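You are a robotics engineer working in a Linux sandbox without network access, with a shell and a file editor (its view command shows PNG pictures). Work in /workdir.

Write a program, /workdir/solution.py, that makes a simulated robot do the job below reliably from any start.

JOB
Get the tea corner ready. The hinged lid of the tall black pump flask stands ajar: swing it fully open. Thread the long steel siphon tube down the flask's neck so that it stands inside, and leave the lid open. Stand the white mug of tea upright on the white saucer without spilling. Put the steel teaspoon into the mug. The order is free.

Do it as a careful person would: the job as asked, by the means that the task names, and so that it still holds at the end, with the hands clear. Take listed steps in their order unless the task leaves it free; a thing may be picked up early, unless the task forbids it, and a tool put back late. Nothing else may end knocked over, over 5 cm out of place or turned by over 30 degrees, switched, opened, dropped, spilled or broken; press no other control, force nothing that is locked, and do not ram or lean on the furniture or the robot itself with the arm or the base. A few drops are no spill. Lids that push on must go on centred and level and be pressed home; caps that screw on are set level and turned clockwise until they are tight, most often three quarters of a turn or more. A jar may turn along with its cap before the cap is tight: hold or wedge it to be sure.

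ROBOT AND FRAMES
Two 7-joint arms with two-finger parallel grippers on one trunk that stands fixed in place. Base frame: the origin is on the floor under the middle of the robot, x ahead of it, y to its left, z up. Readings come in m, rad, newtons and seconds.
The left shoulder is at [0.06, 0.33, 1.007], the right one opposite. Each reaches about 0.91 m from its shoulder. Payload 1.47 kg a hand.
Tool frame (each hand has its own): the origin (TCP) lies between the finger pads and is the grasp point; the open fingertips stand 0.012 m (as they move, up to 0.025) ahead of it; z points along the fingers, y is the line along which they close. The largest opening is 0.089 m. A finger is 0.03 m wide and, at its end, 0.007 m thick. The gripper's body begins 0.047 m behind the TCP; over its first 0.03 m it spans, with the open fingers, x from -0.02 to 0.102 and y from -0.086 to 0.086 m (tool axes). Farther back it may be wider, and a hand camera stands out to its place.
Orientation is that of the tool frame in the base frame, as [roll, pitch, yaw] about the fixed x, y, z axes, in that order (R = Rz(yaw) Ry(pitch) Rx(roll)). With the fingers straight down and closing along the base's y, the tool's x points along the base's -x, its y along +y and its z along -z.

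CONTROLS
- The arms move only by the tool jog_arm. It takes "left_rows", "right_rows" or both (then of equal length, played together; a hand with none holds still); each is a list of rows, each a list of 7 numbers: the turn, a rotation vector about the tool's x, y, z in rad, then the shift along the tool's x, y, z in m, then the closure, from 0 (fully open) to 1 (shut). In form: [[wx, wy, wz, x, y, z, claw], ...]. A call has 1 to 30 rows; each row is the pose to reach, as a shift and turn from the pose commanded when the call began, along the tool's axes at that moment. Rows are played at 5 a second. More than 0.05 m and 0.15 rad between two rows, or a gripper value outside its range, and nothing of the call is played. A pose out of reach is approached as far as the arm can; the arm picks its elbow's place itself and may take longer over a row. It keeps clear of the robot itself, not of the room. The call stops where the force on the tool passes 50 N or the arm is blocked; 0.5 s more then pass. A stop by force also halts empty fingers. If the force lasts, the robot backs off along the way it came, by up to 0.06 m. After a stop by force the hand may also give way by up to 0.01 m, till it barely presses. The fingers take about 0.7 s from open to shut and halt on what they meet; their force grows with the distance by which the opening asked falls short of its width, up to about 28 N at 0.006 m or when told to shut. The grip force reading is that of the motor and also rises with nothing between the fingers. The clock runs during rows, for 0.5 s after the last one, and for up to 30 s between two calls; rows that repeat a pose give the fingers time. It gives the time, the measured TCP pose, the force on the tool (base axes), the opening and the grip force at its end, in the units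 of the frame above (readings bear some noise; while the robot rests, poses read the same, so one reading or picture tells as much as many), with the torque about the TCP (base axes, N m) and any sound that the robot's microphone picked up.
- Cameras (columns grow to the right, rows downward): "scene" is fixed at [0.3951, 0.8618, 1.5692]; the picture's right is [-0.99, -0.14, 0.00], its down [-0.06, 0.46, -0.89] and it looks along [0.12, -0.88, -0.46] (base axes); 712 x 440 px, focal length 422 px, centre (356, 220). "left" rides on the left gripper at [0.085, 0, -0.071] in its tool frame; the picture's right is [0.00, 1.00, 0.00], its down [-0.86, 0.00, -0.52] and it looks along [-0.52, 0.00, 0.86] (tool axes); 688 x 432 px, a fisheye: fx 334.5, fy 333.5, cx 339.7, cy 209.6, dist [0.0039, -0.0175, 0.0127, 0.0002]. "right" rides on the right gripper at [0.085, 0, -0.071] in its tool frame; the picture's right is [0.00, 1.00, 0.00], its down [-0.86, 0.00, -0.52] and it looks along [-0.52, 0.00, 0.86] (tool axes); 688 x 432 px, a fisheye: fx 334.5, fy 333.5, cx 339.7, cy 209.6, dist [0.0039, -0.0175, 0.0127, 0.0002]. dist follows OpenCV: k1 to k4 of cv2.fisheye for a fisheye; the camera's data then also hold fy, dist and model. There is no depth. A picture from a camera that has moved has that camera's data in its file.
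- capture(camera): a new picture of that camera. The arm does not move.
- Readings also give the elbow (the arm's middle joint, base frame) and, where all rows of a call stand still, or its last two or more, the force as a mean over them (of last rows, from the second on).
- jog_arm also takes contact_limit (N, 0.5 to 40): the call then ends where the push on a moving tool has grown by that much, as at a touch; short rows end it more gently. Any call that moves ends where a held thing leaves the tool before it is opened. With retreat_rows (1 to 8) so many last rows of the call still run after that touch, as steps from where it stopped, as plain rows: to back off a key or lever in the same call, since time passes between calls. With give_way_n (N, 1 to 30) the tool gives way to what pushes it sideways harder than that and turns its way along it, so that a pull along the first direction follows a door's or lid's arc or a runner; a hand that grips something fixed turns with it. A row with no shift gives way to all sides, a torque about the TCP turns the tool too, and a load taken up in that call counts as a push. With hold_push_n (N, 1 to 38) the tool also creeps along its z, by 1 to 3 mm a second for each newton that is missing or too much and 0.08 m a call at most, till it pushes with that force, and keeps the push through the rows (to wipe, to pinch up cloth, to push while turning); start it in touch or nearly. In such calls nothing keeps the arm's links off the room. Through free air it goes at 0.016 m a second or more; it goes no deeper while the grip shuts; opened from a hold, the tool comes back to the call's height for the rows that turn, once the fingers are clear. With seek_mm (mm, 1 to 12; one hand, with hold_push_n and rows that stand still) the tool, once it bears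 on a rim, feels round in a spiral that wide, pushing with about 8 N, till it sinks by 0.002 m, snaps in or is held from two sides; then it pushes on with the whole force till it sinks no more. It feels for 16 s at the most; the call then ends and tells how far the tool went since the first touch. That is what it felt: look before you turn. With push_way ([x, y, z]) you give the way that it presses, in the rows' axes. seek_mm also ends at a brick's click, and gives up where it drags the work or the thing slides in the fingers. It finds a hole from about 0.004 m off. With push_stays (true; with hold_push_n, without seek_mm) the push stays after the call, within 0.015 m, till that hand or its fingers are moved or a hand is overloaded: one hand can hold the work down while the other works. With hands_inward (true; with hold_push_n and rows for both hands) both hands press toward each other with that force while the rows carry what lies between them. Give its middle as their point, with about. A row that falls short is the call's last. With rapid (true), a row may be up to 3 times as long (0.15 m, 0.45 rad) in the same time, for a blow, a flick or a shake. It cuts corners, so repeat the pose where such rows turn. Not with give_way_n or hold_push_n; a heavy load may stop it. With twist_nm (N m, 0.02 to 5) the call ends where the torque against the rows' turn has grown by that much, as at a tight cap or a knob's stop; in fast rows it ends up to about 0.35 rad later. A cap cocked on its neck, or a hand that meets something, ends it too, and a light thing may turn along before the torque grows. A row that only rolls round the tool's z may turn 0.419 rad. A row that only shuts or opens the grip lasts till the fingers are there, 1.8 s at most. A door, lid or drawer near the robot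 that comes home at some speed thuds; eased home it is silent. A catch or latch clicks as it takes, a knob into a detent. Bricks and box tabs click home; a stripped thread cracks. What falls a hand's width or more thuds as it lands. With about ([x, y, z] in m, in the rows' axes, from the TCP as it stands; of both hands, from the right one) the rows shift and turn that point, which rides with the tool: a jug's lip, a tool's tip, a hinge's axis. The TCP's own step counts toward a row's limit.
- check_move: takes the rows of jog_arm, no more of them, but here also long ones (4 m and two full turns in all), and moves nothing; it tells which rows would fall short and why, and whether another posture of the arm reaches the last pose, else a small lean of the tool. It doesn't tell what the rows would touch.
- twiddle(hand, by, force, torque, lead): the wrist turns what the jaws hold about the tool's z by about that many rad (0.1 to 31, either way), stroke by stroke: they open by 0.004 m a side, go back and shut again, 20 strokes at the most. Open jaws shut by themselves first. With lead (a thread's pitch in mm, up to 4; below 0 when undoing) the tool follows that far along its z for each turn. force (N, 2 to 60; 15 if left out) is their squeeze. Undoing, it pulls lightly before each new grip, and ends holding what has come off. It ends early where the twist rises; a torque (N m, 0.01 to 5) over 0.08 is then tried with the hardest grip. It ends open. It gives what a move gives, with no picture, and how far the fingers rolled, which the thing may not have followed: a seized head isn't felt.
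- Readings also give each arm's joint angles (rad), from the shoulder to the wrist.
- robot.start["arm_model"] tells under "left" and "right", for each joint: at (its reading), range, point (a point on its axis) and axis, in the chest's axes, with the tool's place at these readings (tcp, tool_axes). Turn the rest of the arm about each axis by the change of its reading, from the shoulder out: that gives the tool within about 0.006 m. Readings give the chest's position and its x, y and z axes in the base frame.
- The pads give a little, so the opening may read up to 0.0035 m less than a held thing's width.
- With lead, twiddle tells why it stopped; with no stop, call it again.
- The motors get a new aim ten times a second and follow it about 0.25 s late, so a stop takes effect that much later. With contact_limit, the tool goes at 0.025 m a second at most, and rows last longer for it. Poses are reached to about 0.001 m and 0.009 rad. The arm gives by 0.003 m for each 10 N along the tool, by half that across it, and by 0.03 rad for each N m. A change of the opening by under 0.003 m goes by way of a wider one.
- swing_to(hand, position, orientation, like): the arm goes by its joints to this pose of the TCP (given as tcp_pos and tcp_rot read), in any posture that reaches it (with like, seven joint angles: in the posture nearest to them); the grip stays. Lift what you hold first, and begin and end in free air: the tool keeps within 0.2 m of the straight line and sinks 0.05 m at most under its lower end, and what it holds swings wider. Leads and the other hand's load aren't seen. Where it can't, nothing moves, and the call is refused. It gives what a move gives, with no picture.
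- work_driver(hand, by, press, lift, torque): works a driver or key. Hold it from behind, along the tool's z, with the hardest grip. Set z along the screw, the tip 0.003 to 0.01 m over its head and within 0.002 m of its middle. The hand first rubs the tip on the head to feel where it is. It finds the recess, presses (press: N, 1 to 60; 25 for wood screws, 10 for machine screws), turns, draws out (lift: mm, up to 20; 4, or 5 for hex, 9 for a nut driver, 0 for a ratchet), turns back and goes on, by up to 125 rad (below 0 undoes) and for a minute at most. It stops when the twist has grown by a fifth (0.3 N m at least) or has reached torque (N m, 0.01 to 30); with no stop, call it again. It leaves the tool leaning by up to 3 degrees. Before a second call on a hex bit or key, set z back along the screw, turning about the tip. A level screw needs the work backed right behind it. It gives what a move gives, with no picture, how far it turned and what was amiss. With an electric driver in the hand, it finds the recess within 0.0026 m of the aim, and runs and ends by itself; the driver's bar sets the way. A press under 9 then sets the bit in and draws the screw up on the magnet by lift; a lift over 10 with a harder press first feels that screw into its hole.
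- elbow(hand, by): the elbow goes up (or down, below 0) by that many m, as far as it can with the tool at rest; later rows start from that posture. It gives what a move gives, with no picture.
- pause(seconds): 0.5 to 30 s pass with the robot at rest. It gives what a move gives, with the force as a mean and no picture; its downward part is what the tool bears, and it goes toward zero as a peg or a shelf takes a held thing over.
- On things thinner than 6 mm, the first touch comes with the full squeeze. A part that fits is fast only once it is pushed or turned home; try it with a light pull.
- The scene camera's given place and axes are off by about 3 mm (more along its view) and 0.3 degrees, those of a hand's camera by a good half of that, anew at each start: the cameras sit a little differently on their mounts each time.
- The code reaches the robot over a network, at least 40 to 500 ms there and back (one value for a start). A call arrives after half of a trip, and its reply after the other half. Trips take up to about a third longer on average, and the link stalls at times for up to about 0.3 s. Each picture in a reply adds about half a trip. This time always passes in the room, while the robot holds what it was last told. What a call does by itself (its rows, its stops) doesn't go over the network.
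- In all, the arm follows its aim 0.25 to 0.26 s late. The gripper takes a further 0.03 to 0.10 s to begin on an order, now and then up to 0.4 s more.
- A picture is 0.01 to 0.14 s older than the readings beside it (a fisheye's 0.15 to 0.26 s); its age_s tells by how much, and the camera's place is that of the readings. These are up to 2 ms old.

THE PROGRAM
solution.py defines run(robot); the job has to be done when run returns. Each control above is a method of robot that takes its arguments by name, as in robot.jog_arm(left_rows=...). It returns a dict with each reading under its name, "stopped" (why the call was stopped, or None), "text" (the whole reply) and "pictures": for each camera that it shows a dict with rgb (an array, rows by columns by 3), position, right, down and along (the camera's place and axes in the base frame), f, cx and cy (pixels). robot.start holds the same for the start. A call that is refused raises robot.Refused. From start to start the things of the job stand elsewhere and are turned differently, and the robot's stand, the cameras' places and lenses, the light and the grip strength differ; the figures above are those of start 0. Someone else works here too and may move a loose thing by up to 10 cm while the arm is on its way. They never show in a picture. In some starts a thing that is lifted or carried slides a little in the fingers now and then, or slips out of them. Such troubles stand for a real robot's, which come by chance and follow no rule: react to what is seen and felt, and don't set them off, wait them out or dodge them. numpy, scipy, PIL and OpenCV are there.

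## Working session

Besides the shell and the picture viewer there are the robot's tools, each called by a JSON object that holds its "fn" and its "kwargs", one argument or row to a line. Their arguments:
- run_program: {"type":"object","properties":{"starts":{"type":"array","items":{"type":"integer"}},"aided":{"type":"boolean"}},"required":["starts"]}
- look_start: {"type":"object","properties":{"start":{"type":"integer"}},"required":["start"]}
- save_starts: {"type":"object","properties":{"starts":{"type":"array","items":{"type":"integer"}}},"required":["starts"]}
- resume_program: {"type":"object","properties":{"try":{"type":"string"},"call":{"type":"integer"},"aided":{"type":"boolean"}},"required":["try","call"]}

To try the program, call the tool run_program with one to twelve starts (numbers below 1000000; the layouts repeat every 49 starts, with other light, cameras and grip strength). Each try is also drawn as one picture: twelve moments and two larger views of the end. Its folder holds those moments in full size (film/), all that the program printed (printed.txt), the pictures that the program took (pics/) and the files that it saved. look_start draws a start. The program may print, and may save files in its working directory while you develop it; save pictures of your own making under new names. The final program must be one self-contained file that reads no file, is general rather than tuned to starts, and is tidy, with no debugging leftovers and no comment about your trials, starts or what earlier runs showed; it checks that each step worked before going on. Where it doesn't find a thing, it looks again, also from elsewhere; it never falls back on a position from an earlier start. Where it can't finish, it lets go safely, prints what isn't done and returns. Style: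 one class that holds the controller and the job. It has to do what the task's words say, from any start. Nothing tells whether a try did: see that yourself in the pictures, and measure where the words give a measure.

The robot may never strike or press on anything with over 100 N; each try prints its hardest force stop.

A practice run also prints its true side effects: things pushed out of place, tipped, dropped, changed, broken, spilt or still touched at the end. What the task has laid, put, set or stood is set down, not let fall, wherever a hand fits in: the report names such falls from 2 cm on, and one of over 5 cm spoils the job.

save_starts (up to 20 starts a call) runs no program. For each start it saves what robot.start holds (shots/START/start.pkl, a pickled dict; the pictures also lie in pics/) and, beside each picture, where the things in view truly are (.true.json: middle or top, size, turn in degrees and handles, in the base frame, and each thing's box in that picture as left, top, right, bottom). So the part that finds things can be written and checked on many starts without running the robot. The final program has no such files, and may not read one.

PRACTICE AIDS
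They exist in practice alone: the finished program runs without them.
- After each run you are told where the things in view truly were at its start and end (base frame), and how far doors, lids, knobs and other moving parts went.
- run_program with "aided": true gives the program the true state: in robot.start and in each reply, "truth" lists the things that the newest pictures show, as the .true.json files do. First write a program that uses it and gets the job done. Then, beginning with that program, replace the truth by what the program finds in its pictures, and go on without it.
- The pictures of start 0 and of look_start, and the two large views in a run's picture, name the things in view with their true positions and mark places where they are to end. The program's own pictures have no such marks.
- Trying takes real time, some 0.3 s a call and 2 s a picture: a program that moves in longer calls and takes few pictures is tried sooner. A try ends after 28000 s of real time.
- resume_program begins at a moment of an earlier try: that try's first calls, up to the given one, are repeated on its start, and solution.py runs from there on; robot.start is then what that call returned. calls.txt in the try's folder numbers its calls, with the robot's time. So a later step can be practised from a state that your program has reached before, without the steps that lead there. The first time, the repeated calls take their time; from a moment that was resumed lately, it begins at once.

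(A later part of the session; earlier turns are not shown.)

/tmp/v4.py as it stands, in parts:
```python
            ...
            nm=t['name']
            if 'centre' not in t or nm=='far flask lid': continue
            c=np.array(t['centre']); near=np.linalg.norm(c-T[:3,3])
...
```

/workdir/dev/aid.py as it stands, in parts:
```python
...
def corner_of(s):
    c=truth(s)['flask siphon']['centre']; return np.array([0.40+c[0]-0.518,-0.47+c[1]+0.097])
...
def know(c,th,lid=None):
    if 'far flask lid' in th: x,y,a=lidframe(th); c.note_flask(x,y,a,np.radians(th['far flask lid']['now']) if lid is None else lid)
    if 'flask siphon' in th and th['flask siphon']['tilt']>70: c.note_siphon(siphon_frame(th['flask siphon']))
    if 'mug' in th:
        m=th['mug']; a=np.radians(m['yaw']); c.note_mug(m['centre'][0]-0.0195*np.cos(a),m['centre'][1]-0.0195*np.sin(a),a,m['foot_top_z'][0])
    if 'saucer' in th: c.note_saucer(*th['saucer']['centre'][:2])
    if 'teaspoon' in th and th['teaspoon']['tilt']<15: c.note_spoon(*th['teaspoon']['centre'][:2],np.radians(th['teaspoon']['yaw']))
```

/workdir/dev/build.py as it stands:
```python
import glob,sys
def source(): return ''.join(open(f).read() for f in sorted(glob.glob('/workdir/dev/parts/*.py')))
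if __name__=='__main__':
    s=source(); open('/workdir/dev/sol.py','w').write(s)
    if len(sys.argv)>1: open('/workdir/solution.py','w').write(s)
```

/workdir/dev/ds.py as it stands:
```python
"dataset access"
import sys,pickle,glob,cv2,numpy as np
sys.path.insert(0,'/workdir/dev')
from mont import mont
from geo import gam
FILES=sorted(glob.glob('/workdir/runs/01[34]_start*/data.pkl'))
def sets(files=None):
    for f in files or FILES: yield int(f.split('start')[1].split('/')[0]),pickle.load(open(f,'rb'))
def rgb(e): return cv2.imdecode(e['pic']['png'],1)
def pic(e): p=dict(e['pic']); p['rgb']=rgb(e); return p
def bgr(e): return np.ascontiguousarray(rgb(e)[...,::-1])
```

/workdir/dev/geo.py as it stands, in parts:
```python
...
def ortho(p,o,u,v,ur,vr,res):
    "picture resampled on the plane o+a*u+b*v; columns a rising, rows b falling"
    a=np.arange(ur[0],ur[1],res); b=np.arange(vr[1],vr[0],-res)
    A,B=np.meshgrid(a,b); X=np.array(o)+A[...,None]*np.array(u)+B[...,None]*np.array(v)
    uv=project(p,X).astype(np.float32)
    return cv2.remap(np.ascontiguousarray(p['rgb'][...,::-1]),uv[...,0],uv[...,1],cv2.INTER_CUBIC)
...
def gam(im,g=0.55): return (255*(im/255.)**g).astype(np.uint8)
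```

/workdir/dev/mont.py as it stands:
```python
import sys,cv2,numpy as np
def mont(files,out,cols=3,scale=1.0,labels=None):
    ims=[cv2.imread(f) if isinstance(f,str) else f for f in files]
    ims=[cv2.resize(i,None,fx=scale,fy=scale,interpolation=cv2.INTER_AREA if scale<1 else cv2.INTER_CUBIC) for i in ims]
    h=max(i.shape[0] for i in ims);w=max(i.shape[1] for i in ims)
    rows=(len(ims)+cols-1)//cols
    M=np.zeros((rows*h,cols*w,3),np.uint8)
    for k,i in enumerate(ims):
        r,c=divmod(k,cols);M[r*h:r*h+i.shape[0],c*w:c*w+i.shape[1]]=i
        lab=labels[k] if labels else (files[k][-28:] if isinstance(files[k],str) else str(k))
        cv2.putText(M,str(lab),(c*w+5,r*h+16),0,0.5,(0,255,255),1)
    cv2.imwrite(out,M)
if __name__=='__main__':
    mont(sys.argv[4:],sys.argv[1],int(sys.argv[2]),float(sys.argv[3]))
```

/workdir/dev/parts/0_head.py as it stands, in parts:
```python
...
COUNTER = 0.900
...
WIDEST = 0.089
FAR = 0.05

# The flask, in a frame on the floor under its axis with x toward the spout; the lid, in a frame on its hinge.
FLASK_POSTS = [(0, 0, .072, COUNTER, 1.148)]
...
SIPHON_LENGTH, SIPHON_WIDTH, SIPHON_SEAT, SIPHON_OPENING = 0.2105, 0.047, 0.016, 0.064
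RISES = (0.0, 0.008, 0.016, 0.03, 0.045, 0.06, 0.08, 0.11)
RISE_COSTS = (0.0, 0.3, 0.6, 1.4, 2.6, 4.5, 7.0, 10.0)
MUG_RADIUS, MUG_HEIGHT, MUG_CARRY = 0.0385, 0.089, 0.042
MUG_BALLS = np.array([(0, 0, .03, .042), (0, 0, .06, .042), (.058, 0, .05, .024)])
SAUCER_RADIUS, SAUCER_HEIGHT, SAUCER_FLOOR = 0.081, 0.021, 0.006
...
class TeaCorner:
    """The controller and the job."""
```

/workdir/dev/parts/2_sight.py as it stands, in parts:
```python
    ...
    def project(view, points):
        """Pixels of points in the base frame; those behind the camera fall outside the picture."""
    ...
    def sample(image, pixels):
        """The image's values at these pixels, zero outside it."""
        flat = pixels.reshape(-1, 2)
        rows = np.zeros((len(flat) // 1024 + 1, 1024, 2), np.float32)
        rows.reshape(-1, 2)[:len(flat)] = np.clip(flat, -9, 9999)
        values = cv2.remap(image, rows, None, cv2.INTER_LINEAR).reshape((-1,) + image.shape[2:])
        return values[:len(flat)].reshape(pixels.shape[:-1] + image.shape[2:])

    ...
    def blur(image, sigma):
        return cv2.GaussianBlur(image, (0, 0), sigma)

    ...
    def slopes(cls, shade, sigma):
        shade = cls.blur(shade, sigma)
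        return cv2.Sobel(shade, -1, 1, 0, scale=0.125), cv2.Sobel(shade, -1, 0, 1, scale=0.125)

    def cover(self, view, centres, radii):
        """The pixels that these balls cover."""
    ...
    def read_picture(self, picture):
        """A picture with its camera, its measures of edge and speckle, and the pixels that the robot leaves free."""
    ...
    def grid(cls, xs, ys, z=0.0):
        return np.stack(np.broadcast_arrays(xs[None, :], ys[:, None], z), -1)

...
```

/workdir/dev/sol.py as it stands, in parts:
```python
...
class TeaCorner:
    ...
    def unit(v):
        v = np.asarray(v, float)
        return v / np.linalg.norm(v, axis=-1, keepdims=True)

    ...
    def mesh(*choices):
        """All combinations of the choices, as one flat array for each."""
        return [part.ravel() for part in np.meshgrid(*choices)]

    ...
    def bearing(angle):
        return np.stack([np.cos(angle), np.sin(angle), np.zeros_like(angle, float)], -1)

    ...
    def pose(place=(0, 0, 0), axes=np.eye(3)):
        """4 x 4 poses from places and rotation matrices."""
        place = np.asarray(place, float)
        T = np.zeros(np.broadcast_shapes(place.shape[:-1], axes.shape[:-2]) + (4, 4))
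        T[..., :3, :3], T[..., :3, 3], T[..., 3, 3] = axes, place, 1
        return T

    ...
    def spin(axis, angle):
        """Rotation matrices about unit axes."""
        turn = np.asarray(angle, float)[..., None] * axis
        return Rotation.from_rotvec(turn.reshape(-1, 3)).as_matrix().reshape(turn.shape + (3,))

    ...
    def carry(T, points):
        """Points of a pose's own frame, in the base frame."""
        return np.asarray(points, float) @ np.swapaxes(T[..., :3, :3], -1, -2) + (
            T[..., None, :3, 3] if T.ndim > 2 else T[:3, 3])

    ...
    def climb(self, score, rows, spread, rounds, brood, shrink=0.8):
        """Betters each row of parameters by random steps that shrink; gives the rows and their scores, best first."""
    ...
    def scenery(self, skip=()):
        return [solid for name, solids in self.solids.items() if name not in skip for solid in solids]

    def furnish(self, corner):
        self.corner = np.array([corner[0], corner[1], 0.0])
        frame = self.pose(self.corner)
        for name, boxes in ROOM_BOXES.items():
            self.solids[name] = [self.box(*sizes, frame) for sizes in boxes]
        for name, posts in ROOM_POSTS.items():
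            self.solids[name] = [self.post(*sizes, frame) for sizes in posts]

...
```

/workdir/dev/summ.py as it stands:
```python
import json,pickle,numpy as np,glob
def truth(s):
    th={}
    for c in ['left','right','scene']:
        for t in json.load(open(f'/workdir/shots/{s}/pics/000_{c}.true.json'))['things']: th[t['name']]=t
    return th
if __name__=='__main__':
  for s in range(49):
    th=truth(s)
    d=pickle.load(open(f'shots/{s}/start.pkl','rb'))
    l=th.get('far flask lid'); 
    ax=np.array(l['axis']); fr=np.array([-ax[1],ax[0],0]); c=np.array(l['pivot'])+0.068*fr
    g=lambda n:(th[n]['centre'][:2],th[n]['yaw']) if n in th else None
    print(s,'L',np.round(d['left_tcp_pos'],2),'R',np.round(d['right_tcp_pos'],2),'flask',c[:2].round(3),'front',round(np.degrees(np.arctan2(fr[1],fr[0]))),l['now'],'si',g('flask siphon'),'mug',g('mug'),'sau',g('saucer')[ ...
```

```bash
cd /workdir && cat > dev/py <<'EOF'
#!/bin/bash
PYTHONPATH=/workdir/dev:$PYTHONPATH OMP_NUM_THREADS=1 OPENBLAS_NUM_THREADS=1 python3 "$@" > /tmp/py_out.$$ 2>&1
head -c ${CAP:-5000} /tmp/py_out.$$; [ $(stat -c %s /tmp/py_out.$$) -gt ${CAP:-5000} ] && echo "...CUT" && tail -c 400 /tmp/py_out.$$; rm -f /tmp/py_out.$$
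EOF
sed -i "s/if 'centre' not in t or nm=='far flask lid': continue/if nm not in ('mug','flask siphon','teaspoon','saucer','flask','pump flask'): continue/; /^print(/d" /tmp/v4.py; dev/py /tmp/v4.py
```

```text
Traceback (most recent call last):
  File "/tmp/v4.py", line 12, in <module>
    c=np.array(t['centre']); near=np.linalg.norm(c-T[:3,3])
               ~^^^^^^^^^^
KeyError: 'centre'
```

```bash
cd /workdir && sed -i "s/if nm not in (/if 'centre' not in t or nm not in (/" /tmp/v4.py; dev/py /tmp/v4.py; cat > /tmp/v5.py <<'EOF'
from ds import *
for s,d in sets():
    th=d['data'][3]['th']
    for k in ('flask','pump flask','far flask lid','flask siphon','teaspoon','mug','saucer'): print(th.get(k))
    break
EOF
dev/py /tmp/v5.py
```

```text
3 
70 62 MOVED aspoon [-30  -5   0] tcp@0.03
110 
131 145 slid mug [-4 -1 40] g[-0.  0.  1.]; 145 MOVED saucer [-67   5  18] tcp@0.10
146 233 MOVED aspoon [ 48 -35   0] tcp@0.11; 256 slid aspoon [0 3 3] g[0. 0. 1.]
161 128 MOVED siphon [-11 -53   1] tcp@0.13; 128 MOVED  flask [-21 -56   1] tcp@0.16; 181 MOVED aspoon [36 36  0] tcp@0.10
172 99 slid siphon [-3  0 -3] g[-0.8  0.1  0.6]
205 
234 
269 73 MOVED siphon [-15   5   0] tcp@0.17; 76 MOVED siphon [18 -6  0] tcp@0.16; 82 MOVED siphon [ 8 12  0] tcp@0.12; 84 MOVED siphon [-11  11   1] tcp@0.13; 121 slid mug [0 0 6] g[ 0. -0.  1.]
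295 98 slid siphon [-1  0  4] g[-0.3  0.6  0.7]; 104 slid siphon [6 0 3] g[0.7 0.7 0.2]; 117 slid siphon [3 1 3] g[0.7 0.2 0.7]
56 89 slid siphon [-6  0  1] g[-1.  -0.   0.2]
67 70 MOVED siphon [58 21 -8] tcp@0.16; 147 MOVED aspoon [ 16 -14 -15] tcp@1.05
93 91 MOVED siphon [-14  22  25] tcp@0.04; 94 MOVED siphon [  1   0 -25] tcp@0.04
{'name': 'flask', 'top': [0.573, -0.268, 0.949], 'size': [0.082, 0.082], 'yaw': 20.0}
{'name': 'pump flask', 'centre': [0.578, -0.28, 1.046], 'size': [0.143, 0.244, 0.292], 'yaw': 20.0, 'tilt': 0, 'foot_top_z': [0.9, 1.192], 'handles': [[0.539, -0.175, 1.065]]}
{'name': 'far flask lid', 'centre': [0.57, -0.26, 1.243], 'handles': [[0.595, -0.33, 1.281]], 'moves': 'turns', 'axis': [-0.94, -0.34, 0.0], 'pivot': [0.55, -0.204, 1.179], 'now': 34.3, 'shut_open': [0.0, 95.0]}
{'name': 'flask siphon', 'centre': [0.368, -0.097, 0.915], 'size': [0.047, 0.047, 0.237], 'yaw': 148.0, 'tilt': 84, 'foot_top_z': [0.877, 0.954]}
{'name': 'teaspoon', 'centre': [0.377, 0.07, 0.907], 'size': [0.14, 0.029, 0.014], 'yaw': -9.0, 'tilt': 0, 'foot_top_z': [0.9, 0.914], 'handles': [[0.358, 0.073, 0.907]]}
{'name': 'mug', 'centre': [0.53, 0.215, 0.945], 'size': [0.116, 0.077, 0.089], 'yaw': -74.0, 'tilt': 0, 'foot_top_z': [0.9, 0.989], 'handles': [[0.544, 0.166, 0.951]]}
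{'name': 'saucer', 'centre': [0.326, 0.22, 0.911], 'size': [0.162, 0.162, 0.021], 'yaw': 15.0, 'tilt': 0, 'foot_top_z': [0.9, 0.921]}
```

```bash
cd /workdir && cat > /tmp/v6.py <<'EOF'
from ds import *
from aid import *
import geo
ims=[];lab=[]
for s,d in sets():
    es=[e for e in d['data'] if e['tag']=='check_mug' and e['cam']!='scene'][:1]+[e for e in d['data'] if e['tag']=='check_siphon' and e['cam']!='scene'][-1:]+[e for e in d['data'] if e['tag']=='check_saucer' and e['cam']!='scene'][:1]+[e for e in d['data'] if e['tag']=='check_flask' and e['stage']=='siphon' and e['cam']!='scene'][:1]
    if s in (70,110,146,161,56,234):
        for e in es: ims.append(gam(bgr(e),0.8)); lab.append(f"{s} {e['tag']}")
mont(ims,'/workdir/view/m.png',4,0.58,lab)
EOF
dev/py /tmp/v6.py
```

```text
(no output)
```

View /workdir/view/m.png

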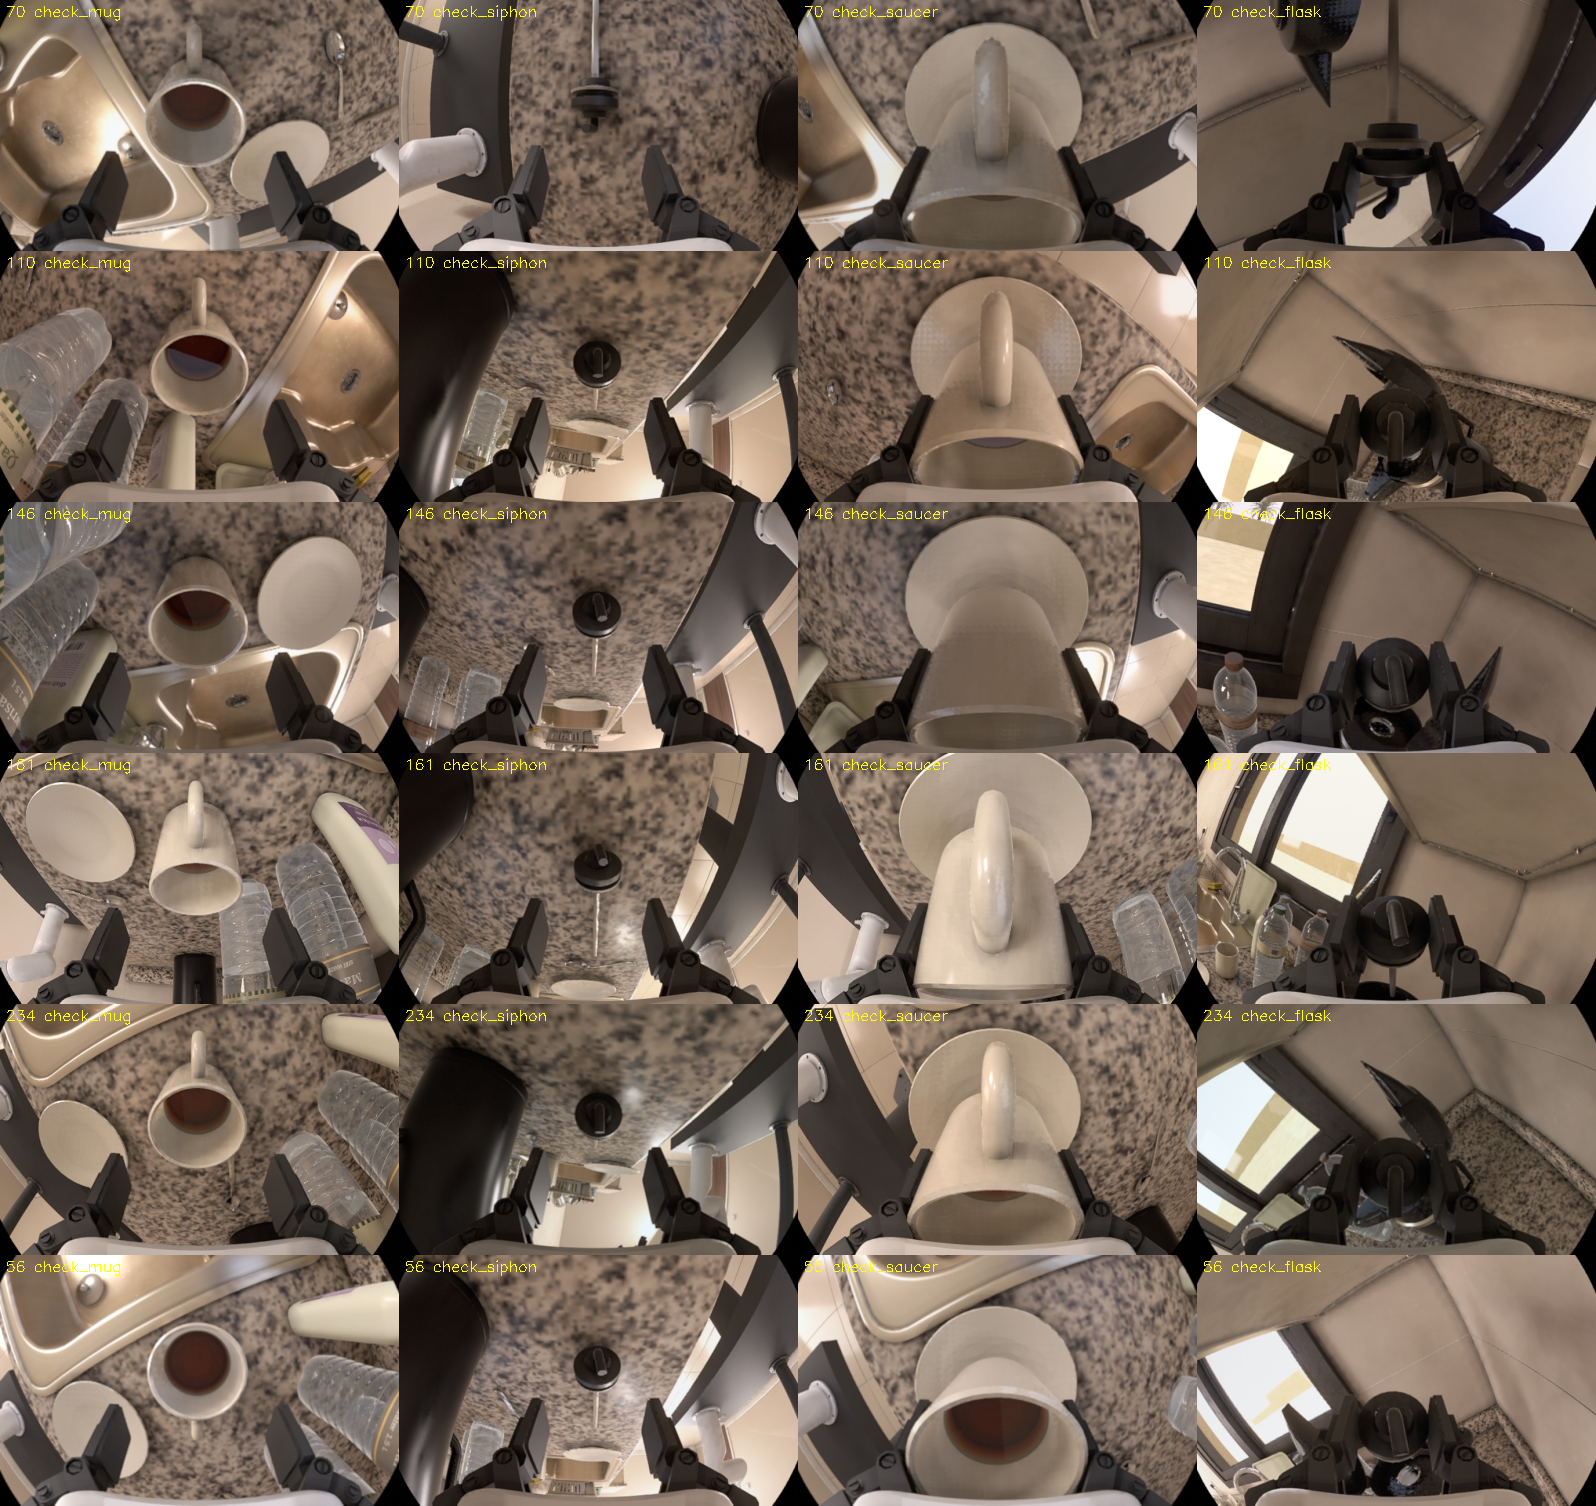

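```bash
cd /workdir && cat > dev/parts/2b_things.py <<'EOF'

    # ---------------------------------------------------------------- finding things on the counter

    def from_above(self, view):
        """The view as seen straight down from its place, with measures of how each spot differs from granite."""
        origin, height = self.corner + (-0.2, -0.12, COUNTER), view.position[2] - COUNTER
        pixels = self.project(view, origin + self.grid(np.arange(720) * PIXEL, np.arange(960) * PIXEL))
        rgb, free = np.log(self.sample(self.blur(view.rgb, 0.6), pixels) + 10), self.sample(view.free, pixels)
        cx, cy = (view.position - origin)[:2] / PIXEL
        plan = SimpleNamespace(position=view.position, axes=np.array([X, Y, -Z]), f=height / PIXEL, fy=height / PIXEL,
                               cx=cx, cy=cy, dist=None, free=cv2.erode(free, np.ones((3, 3))))
        plan.detail = np.linalg.norm(np.gradient(pixels, axis=0), axis=-1).astype(np.float32)
        plan.detail = np.minimum(plan.detail, np.linalg.norm(np.gradient(pixels, axis=1), axis=-1).astype(np.float32))
        granite = np.zeros(free.shape, bool)
        granite[100:700, 165:520] = free[100:700, 165:520] > 0.9
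        granite &= plan.detail >= np.median(plan.detail[granite]) if granite.any() else False
        if granite.sum() < 2000:
            granite[:], plan.free[:] = True, 0
        shade, blue = rgb.mean(2), rgb[..., 2] - rgb[..., 0]
        gx, gy = self.slopes(shade, 0.7)
        power = gx * gx + gy * gy
        scale = power + np.median(power[granite]) + 1e-6
        shade, blue = shade - np.median(shade[granite]), blue - np.median(blue[granite])
        glint = np.clip((shade - self.blur(shade, 10) + 1.5 * (blue - self.blur(blue, 10)) - 0.4) / 0.4, 0, 1)
        plan.fields = {"edge": np.dstack([gy * gy - gx * gx, -2 * gx * gy]) / (scale + np.median(power[granite]))[..., None],
                       "plain": 1 - 2 * power / scale, "light": np.clip(shade / 0.35, -1, 1),
                       "dark": np.clip(-shade / 0.7, -1, 1),
                       "glint": cv2.dilate(glint * plan.free, cv2.getStructuringElement(cv2.MORPH_ELLIPSE, (15, 15)))}
        return plan

    def outline(self, view, solids):
        """The pixels that these solids cover."""
        mask, turn = np.zeros(view.free.shape, np.uint8), self.bearing(np.arange(16) * np.pi / 8)
        for frame, half, middle in solids:
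            rim = np.array(self.mesh((-1, 1), (-1, 1), (0,))).T * half if middle is None else turn * (half[0] + middle)
            corners = self.carry(frame, np.r_[rim - half[-1] * Z, rim + half[-1] * Z])
            corners[:, 2] = np.minimum(corners[:, 2], view.position[2] - 0.02)
            cv2.fillConvexPoly(mask, cv2.convexHull(np.round(self.project(view, corners)).astype(np.int32)), 1)
        return mask

    def weigh(self, plan, hidden, smear=0.0):
        """A plan's measures, less what any spot shows by chance, weighted by how well each spot is seen."""
        weight = plan.free * np.minimum(plan.detail, 1) * (1 - cv2.dilate(self.outline(plan, hidden), np.ones((7, 7))))
        fields = {kind: np.dstack([field, np.ones_like(weight)]) * weight[..., None] if kind == "edge"
                  else (field - CHANCE) * weight for kind, field in plan.fields.items()}
        if smear:
            fields = {kind: self.blur(field, smear / PIXEL) for kind, field in fields.items()}
        return plan, fields

    def match(self, seen, frames, marks):
        """How well the weighed plans bear out a thing's marks at each of these poses."""
        frames, total = np.float32(frames), np.zeros(len(frames))
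        turns = frames[:, :3, :3].transpose(1, 0, 2)
        for kind, rows in marks.items():
            rows = np.float32(rows)
            places, (tx, ty, tz) = turns @ rows[:, :3].T + frames[:, :3, 3].T[..., None], turns @ rows[:, 3:6].T
            for plan, fields in seen:
                x, y, z = places - np.float32(plan.position)[:, None, None]
                if kind == "edge":
                    nx, ny, nz = ty * z - tz * y, tz * x - tx * z, tx * y - ty * x
                    out = rows[:, 6] / np.sqrt(nx * nx + ny * ny + nz * nz + 1e-8)
                    x, y, z = x + out * nx, y + out * ny, z + out * nz
                scale = np.float32(plan.f) / np.maximum(-z, 1e-3)
                values = self.sample(fields[kind], np.stack([x * scale + float(plan.cx), y * scale + float(plan.cy)], -1))
                if kind == "edge":
                    values = ((values[..., 0] * (ny * ny - nx * nx) - 2 * values[..., 1] * nx * ny)
                              / (nx * nx + ny * ny + 0.02 * z * z) - 0.5 * CHANCE * values[..., 2])
                total += values @ rows[:, 7]
        return total

    @classmethod
    def marks(cls, *strokes):
        """A thing's marks, by kind, from strokes: (kind, weight, points along it, distance of a tube's outline)."""
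        marks = {}
        for kind, weight, points, *sides in strokes:
            points = np.array(points, float)
            along = cls.unit(np.gradient(points, axis=0)) if kind == "edge" else 0 * points
            for side in (-sides[0], sides[0]) if sides else (0,):
                rest = np.tile([side, weight / len(points) / (1 + len(sides))], (len(points), 1))
                marks[kind] = np.r_[marks.get(kind, np.zeros((0, 8))), np.c_[points, along, rest]]
        return marks

    @classmethod
    def ring(cls, radius, z, count):
        return cls.bearing((np.arange(count) + 0.5) * 2 * np.pi / count) * radius + z * Z

    def look_of(self, name):
        """What a thing looks like, in its own frame."""
        ring, line = self.ring, np.linspace
        if name == "saucer":
            return self.marks(("edge", 1.0, ring(.0805, .0195, 48)), ("plain", 0.4, ring(.07, .018, 16)),
                              ("plain", 0.2, ring(.035, .008, 8)), ("light", 0.4, ring(.073, .019, 16)),
                              ("plain", -0.2, ring(.092, .019, 16)))
        if name == "mug":
            handle = MUG_HANDLE
            return self.marks(("edge", 1.0, ring(.038, .088, 40)), ("edge", 0.4, ring(.0345, .088, 24)),
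                              ("light", 0.3, ring(.0365, .089, 20)), ("edge", 0.4, line(.015 * Z, .08 * Z, 8), .0375),
                              ("plain", 0.3, ring(.03, .075, 12)), ("edge", 0.5, handle, .0065), ("plain", 0.15, handle),
                              ("light", 0.15, handle))
        if name == "spoon":
            handle = np.c_[line(-.066, .018, 16), np.zeros(16), line(.003, .011, 16)]
            return self.marks(("edge", 0.7, handle[:8], .0038), ("edge", 0.7, handle[8:], .0025), ("edge", 0.4, handle),
                              ("edge", 0.6, ring(np.array([.0215, .014, 0]), .01, 20) + .048 * X),
                              ("glint", 0.4, [(.04, 0, .005), (.055, 0, .005)]))
        tube = line(-.04 * Z, -.206 * Z, 20)
        return self.marks(("edge", 1.2, tube, .004), ("edge", 0.3, tube), ("plain", 0.2, tube[::2]),
                          ("dark", 0.6, ring(.016, .002, 8)), ("dark", 0.2, line(.008 * Z, .024 * Z, 3)),
                          ("edge", 0.4, ring(.0235, .005, 16)), ("edge", 0.4, ring(.0235, -.016, 16)),
                          ("edge", 0.2, line(-.004 * Z, .004 * Z, 3), .0235))

    def standing(self, name, rows):
        """Poses of a thing that rests on the counter, from rows of x, y and heading."""
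        frames = self.pose(np.c_[rows[:, :2], np.full(len(rows), COUNTER)], self.spin(Z, rows[:, 2]))
        return frames @ self.pose(*SIPHON_LYING) if name == "siphon" else frames

    def search(self, name, plans, around=None):
        """The best place for a thing on the counter, or within reach of a known place: its x, y, heading and score."""
        marks, hidden = self.look_of(name), self.scenery(["counter", "walls", "cabinet", "tap", "unseen", name])
        places = self.grid(np.arange(0.0, 0.5, 0.005), np.arange(0.0, 0.8, 0.005)).reshape(-1, 3) + self.corner
        if around is not None:
            places = places[np.linalg.norm(places[:, :2] - around[:2], axis=1) < 0.125]
        count = {"saucer": 1, "mug": 12}.get(name, 60)
        rows = np.c_[np.repeat(places[:, :2], count, 0), np.tile(np.arange(count) * 2 * np.pi / count, len(places))]
        blurred, sharp = ([self.weigh(plan, hidden, smear) for plan in plans] for smear in (0.002, 0.0))
        for every, keep in ((4, 20000), (1, 1500)):
            few = {kind: part[::every] for kind, part in marks.items()}
            scores = np.concatenate([self.match(blurred, self.standing(name, part), few)
                                     for part in np.array_split(rows, len(rows) // 4000 + 1)])
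            rows = rows[np.argsort(-scores)[:keep]]
        rows = rows[np.sort(np.unique(np.round(rows / (0.015, 0.015, 0.3)), axis=0, return_index=True)[1])[:40]]
        spread = (0.003, 0.003, 3.0 / count if count > 1 else 0.0)
        rows, scores = self.climb(lambda rows: self.match(sharp, self.standing(name, rows), marks), rows, spread, 12, 16)
        self.rivals = rows, scores
        return rows[0], scores[0]
EOF
cat > /tmp/edit.py <<'EOF'
import re
p='/workdir/dev/parts/0_head.py'; s=open(p).read()
s=s.replace("FAR = 0.05\n","FAR = 0.05\nPIXEL, CHANCE = 0.00125, 0.3\n")
s=s.replace("RISES = (","SIPHON_LYING = (0, 0, 0.0245), Rotation.from_euler(\"y\", 84.3, degrees=True).as_matrix()\nRISES = (")
s=s.replace("MUG_BALLS =","MUG_HANDLE = np.array([(.044, 0, .074), (.052, 0, .077), (.06, 0, .075), (.067, 0, .07), (.072, 0, .062), (.073, 0, .052),\n                       (.07, 0, .042), (.064, 0, .033), (.055, 0, .026)])\nMUG_BALLS =")
open(p,'w').write(s)
EOF
python3 /tmp/edit.py; mv dev/parts/2_sight.py dev/parts/2a_sight.py; python3 dev/build.py
cat > dev/vt.py <<'EOF'
"vision test bed"
from ds import *
from aid import *
import geo
from types import SimpleNamespace as NS
def ctl(s,d):
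    c=TeaCorner(NS(start=d['start'])); c.furnish(corner_of(d['n'])); return c
def view(c,e):
    c.now=e['now']; c.load=dict(e['load']); return c.read_picture(pic(e))
NAME={'mug':'mug','saucer':'saucer','spoon':'teaspoon','siphon':'flask siphon'}
def true_row(name,th):
    t=th[NAME[name]]; a=np.radians(t['yaw']); x,y=t['centre'][:2]
    if name=='mug': return np.array([x-0.0195*np.cos(a),y-0.0195*np.sin(a),a])
    if name=='siphon': return np.array([x,y-0.0915,-np.pi/2])
    return np.array([x,y,a if name=='spoon' else 0])
def wrap(a): return (a+np.pi)%(2*np.pi)-np.pi
def report(c,name,row,tr):
    rows,sc=c.rivals; d=np.linalg.norm(rows[:,:2]-tr[:2],axis=1); bad=(d>0.02)|(np.abs(wrap(rows[:,2]-tr[2]))>0.5)
    return "%s[%4.1f %4.1f %3.0f] %.2f/%.2f"%(name[:3],*(1000*(row[:2]-tr[:2])),np.degrees(wrap(row[2]-tr[2])),sc[~bad].max(initial=-9),sc[bad].max(initial=-9))
def draw(c,plan,v,frame,marks):
    im=gam(np.ascontiguousarray(v.rgb[...,::-1]),0.8); im=cv2.resize(im,None,fx=2,fy=2,interpolation=cv2.INTER_CUBIC); allp=[]
    for kind,rows in marks.items():
        P=c.carry(frame,rows[:,:3]); T=rows[:,3:6]@frame[:3,:3].T
        if kind=='edge': P=P+rows[:,6:7]*c.unit(np.cross(T,P-v.position))
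        uv=c.project(v,P)*2+0.5; allp.append(uv)
        for u,w in uv: cv2.circle(im,(int(u),int(w)),1,{'edge':(0,255,0),'plain':(255,255,0),'light':(0,0,255),'dark':(255,0,255),'glint':(255,0,0)}[kind],-1)
    uv=np.concatenate(allp); m=(uv.min(0)+uv.max(0))/2; h=int(max(np.ptp(uv,axis=0))/2+25)
    im=cv2.getRectSubPix(im,(2*h,2*h),tuple(map(float,m))); return cv2.resize(im,(400,400),interpolation=cv2.INTER_AREA)
EOF
cat > /tmp/v7.py <<'EOF'
from vt import *
for s,d in sets():
    if str(s) not in sys.argv[1:]: continue
    c=ctl(s,d); es=[e for e in d['data'] if e['tag']=='survey' and e['cam']!='scene']; th=es[-1]['th']; know(c,th); t0=time.time()
    plans=[c.from_above(view(c,e)) for e in es]; out=[]; t1=time.time()
    for name in NAME:
        row,sc=c.search(name,plans); out.append(report(c,name,row,true_row(name,th)))
    print(s,*out,'%.1f %.1fs'%(t1-t0,time.time()-t1))
EOF
cat > /tmp/two.sh <<'EOF'
#!/bin/bash
s=$1; shift
/workdir/dev/py $s 3 70 110 131 146 161 172 "$@" > /tmp/two_a & /workdir/dev/py $s 205 234 269 295 56 67 93 "$@" > /tmp/two_b; wait; cat /tmp/two_a /tmp/two_b
EOF
chmod +x /tmp/two.sh; /tmp/two.sh /tmp/v7.py
```

```text
3 mug[ 2.1 -2.1  -2] 1.09/1.01 sau[ 0.8 -1.0   0] 1.49/0.45 spo[ 1.1 -1.0  -0] 2.07/1.05 sip[-3.3 -1.5  -1] 1.90/1.22 0.6 5.3s
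70 mug[ 3.2  5.4 116] 0.71/0.74 sau[ 1.0  0.5   0] 1.87/0.65 spo[ 1.0 -0.1  -0] 1.91/1.21 sip[-5.1  1.6  -1] 1.56/1.05 0.5 5.5s
110 mug[-222.9 109.3 -86] -9.00/0.43 sau[ 1.4  0.4   0] 2.45/0.69 spo[ 3.2  1.4   2] 1.32/0.68 sip[-0.5  2.1  -1] 1.71/1.30 0.5 5.4s
131 mug[-1.6  3.0 -20] 0.68/0.65 sau[-0.3  1.1   0] 1.91/0.55 spo[-0.4 -1.3  -1] 1.53/0.81 sip[-1.6 -2.6  -1] 1.87/1.33 0.5 5.8s
146 mug[-5.7  0.8  -8] 0.59/0.54 sau[ 0.2  0.7   0] 1.63/0.61 spo[ 4.0 -19.8   6] 1.23/1.25 sip[-5.5  2.7  -1] 1.46/0.94 0.4 6.4s
161 mug[ 0.5 -0.2   1] 0.40/0.35 sau[-1.4  0.4   0] 2.20/0.72 spo[-1.1  0.5   0] 2.36/1.42 sip[-2.0  4.8  -1] 1.61/1.07 0.5 5.4s
172 mug[-1.1  0.3   1] 0.80/0.77 sau[ 1.4  2.5   0] 1.77/0.65 spo[-0.4  2.5   1] 1.89/1.41 sip[-4.3  2.1  -1] 2.09/1.47 0.5 5.8s
205 mug[-0.5  3.3  -1] 0.57/0.54 sau[ 1.2  4.1   0] 1.66/0.63 spo[-271.6 147.1  71] 1.04/1.31 sip[-0.9  3.9  -1] 2.00/1.50 0.5 5.4s
234 mug[ 1.5 -0.8 -35] 0.84/0.86 sau[ 0.9 -0.0   0] 1.63/0.73 spo[ 4.5  0.2  -1] 1.07/0.83 sip[-0.6  1.9  -1] 1.68/1.29 0.4 5.4s
269 mug[ 3.4  5.9  -2] 0.51/0.40 sau[ 3.3  1.6   0] 1.70/0.61 spo[ 2.9  1.2   0] 2.37/0.83 sip[-0.9  3.6  -1] 1.66/1.31 0.5 5.6s
295 mug[ 3.4  5.7 -17] 0.60/0.59 sau[ 1.3  1.9   0] 1.47/0.66 spo[-0.1  1.6  -0] 2.05/1.55 sip[-2.0  4.9  -1] 1.73/1.19 0.6 6.1s
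56 mug[ 0.7 -1.0  -4] 0.55/0.50 sau[-2.4 -0.1   0] 1.85/0.56 spo[-262.0 -74.8  -9] 0.52/0.74 sip[ 1.3 -0.4  -1] 1.61/1.04 0.4 6.4s
67 mug[-2.1  3.6 -147] 0.48/0.50 sau[-2.1 -0.1   0] 1.96/0.72 spo[-2.6  1.2  -0] 2.11/1.02 sip[-6.0  2.9  -2] 1.55/1.20 0.4 5.6s
93 mug[-2.5  1.2 -143] 0.36/0.43 sau[ 0.1  0.8   0] 2.01/0.64 spo[-0.1 -0.6   0] 1.23/0.91 sip[-2.1  3.4  -1] 1.66/1.13 0.5 5.0s
```

```bash
cd /workdir && cat > /tmp/v8.py <<'EOF'
from vt import *
ims=[];lab=[]
for s,d in sets():
    c=ctl(s,d)
    for tag,name,ss in (('check_mug','mug',(70,110,161,234)),('survey','mug',(161,70,146,3)),('check_siphon','siphon',(70,161)),('survey','siphon',(131,70))):
        if s not in ss: continue
        es=[e for e in d['data'] if e['tag']==tag and e['cam']!='scene']; e=es[0] if (tag!='survey' or s==161) else es[-1]
        v=view(c,e); tr=true_row(name,e['th'])
        ims.append(draw(c,None,v,c.standing(name,tr[None])[0],c.look_of(name))); lab.append(f'{s} {tag}')
mont(ims,'/workdir/view/m.png',4,1,lab)
EOF
dev/py /tmp/v8.py
```

```text
(no output)
```

View /workdir/view/m.png

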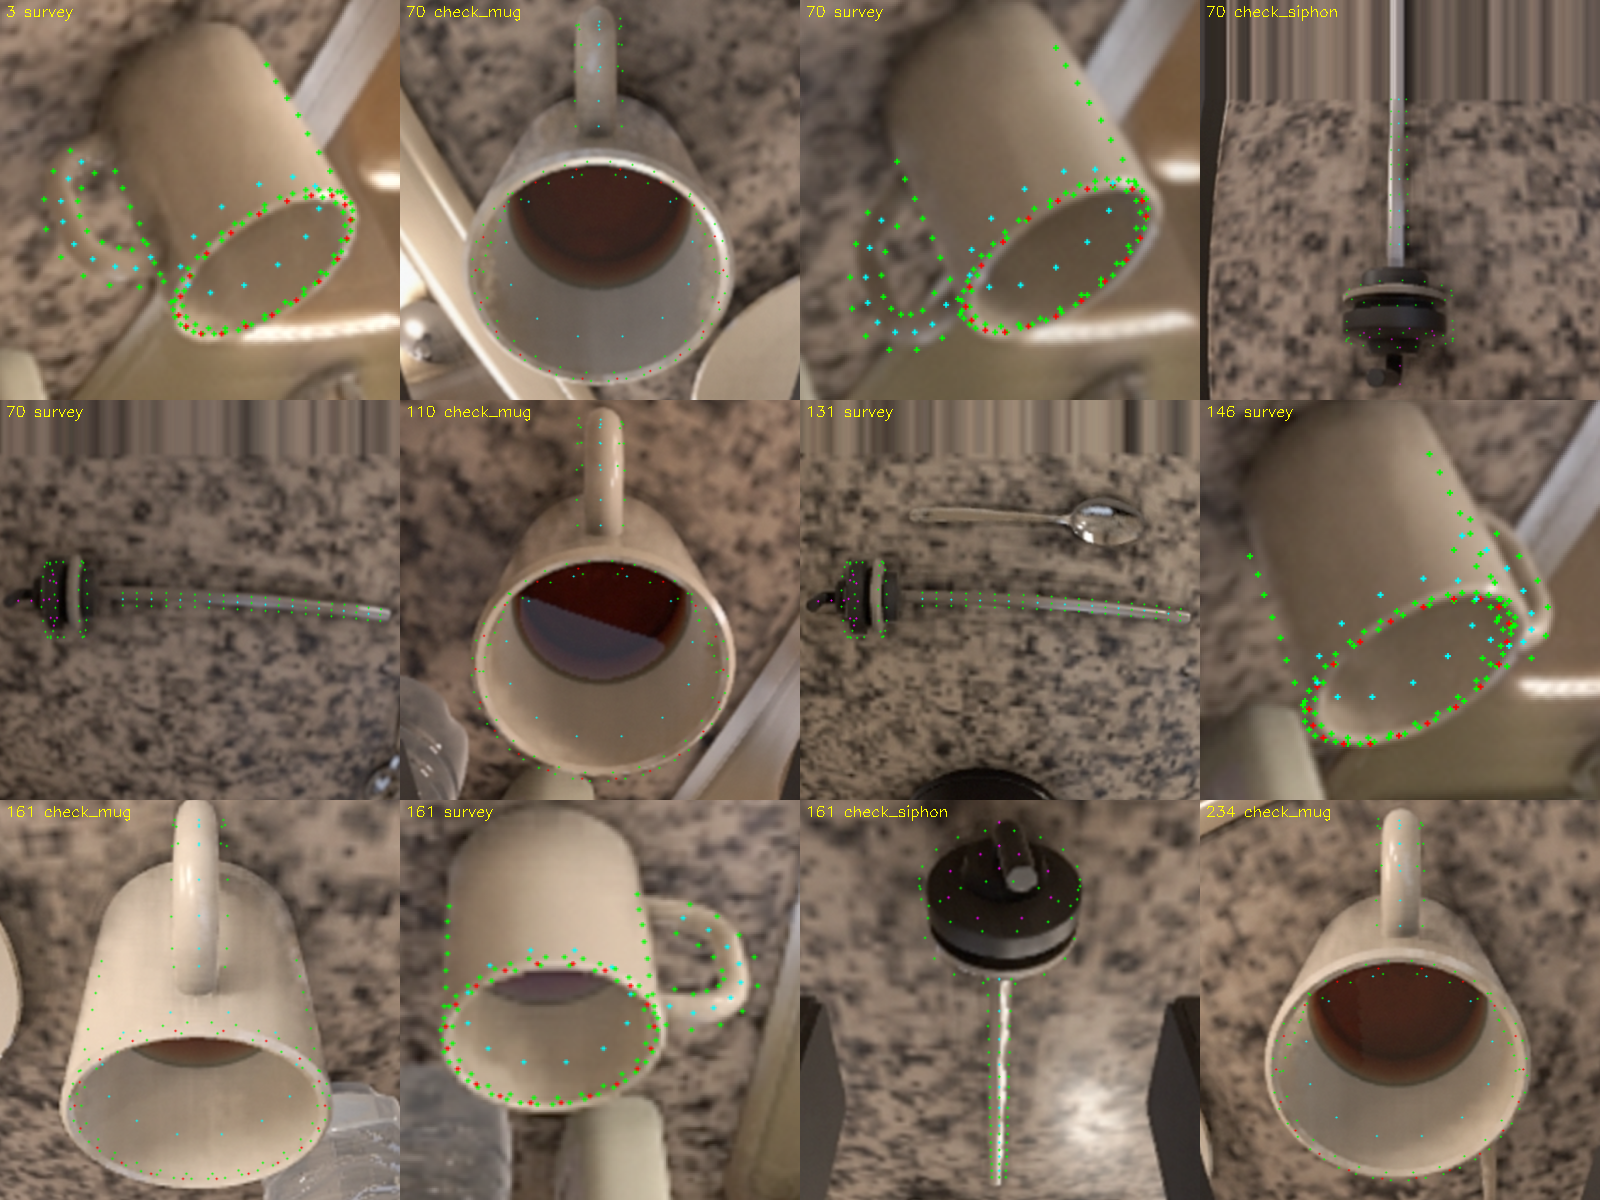

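```bash
cd /workdir && cat > /tmp/v9.py <<'EOF'
from vt import *
cand=[];sp=[]
for s,d in sets():
    for e in d['data']:
        if e['cam']=='scene': continue
        p=e['pic']
        for name,L in (('mug',cand),('spoon',sp)):
            if NAME[name] not in e['seen'] or len(e['load'][e['cam']]): continue
            t=e['th'][NAME[name]]
            if t['tilt']>2 or t['foot_top_z'][0]>0.91: continue
            x,y,a=true_row(name,e['th']); u=np.array([np.cos(a),np.sin(a),0]); o=np.array([x,y,t['foot_top_z'][0]])
            m=o+(0.06*u+[0,0,.05] if name=='mug' else 0); r=m-p['position']; uv=geo.project(p,m); dist=np.linalg.norm(r)
            if abs(uv[0]-340)<270 and 40<uv[1]<300: L.append((abs(r@np.cross(u,Z))/dist**(2 if name=='mug' else 2.5),s,e,o,u))
ims=[]
for sc,s,e,o,u in sorted(cand,key=lambda x:-x[0])[:4]:
    ims.append(geo.grid(gam(geo.ortho(pic(e),o,u,Z,(0,.1),(0,.1),0.00025),.8),(0,.1),(0,.1),0.00025))
top=np.hstack(ims); ims=[]
for sc,s,e,o,u in sorted(sp,key=lambda x:-x[0])[:4]:
    ims.append(geo.grid(gam(geo.ortho(pic(e),o,u,Z,(-.08,.08),(-.015,.03),0.0002),.8),(-.08,.08),(-.015,.03),0.0002)[:225,:800])
cv2.imwrite('/workdir/view/m.png',np.vstack([top[:,:1600],np.hstack(ims[:2]),np.hstack(ims[2:])]))
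EOF
dev/py /tmp/v9.py
```

```text
(no output)
```

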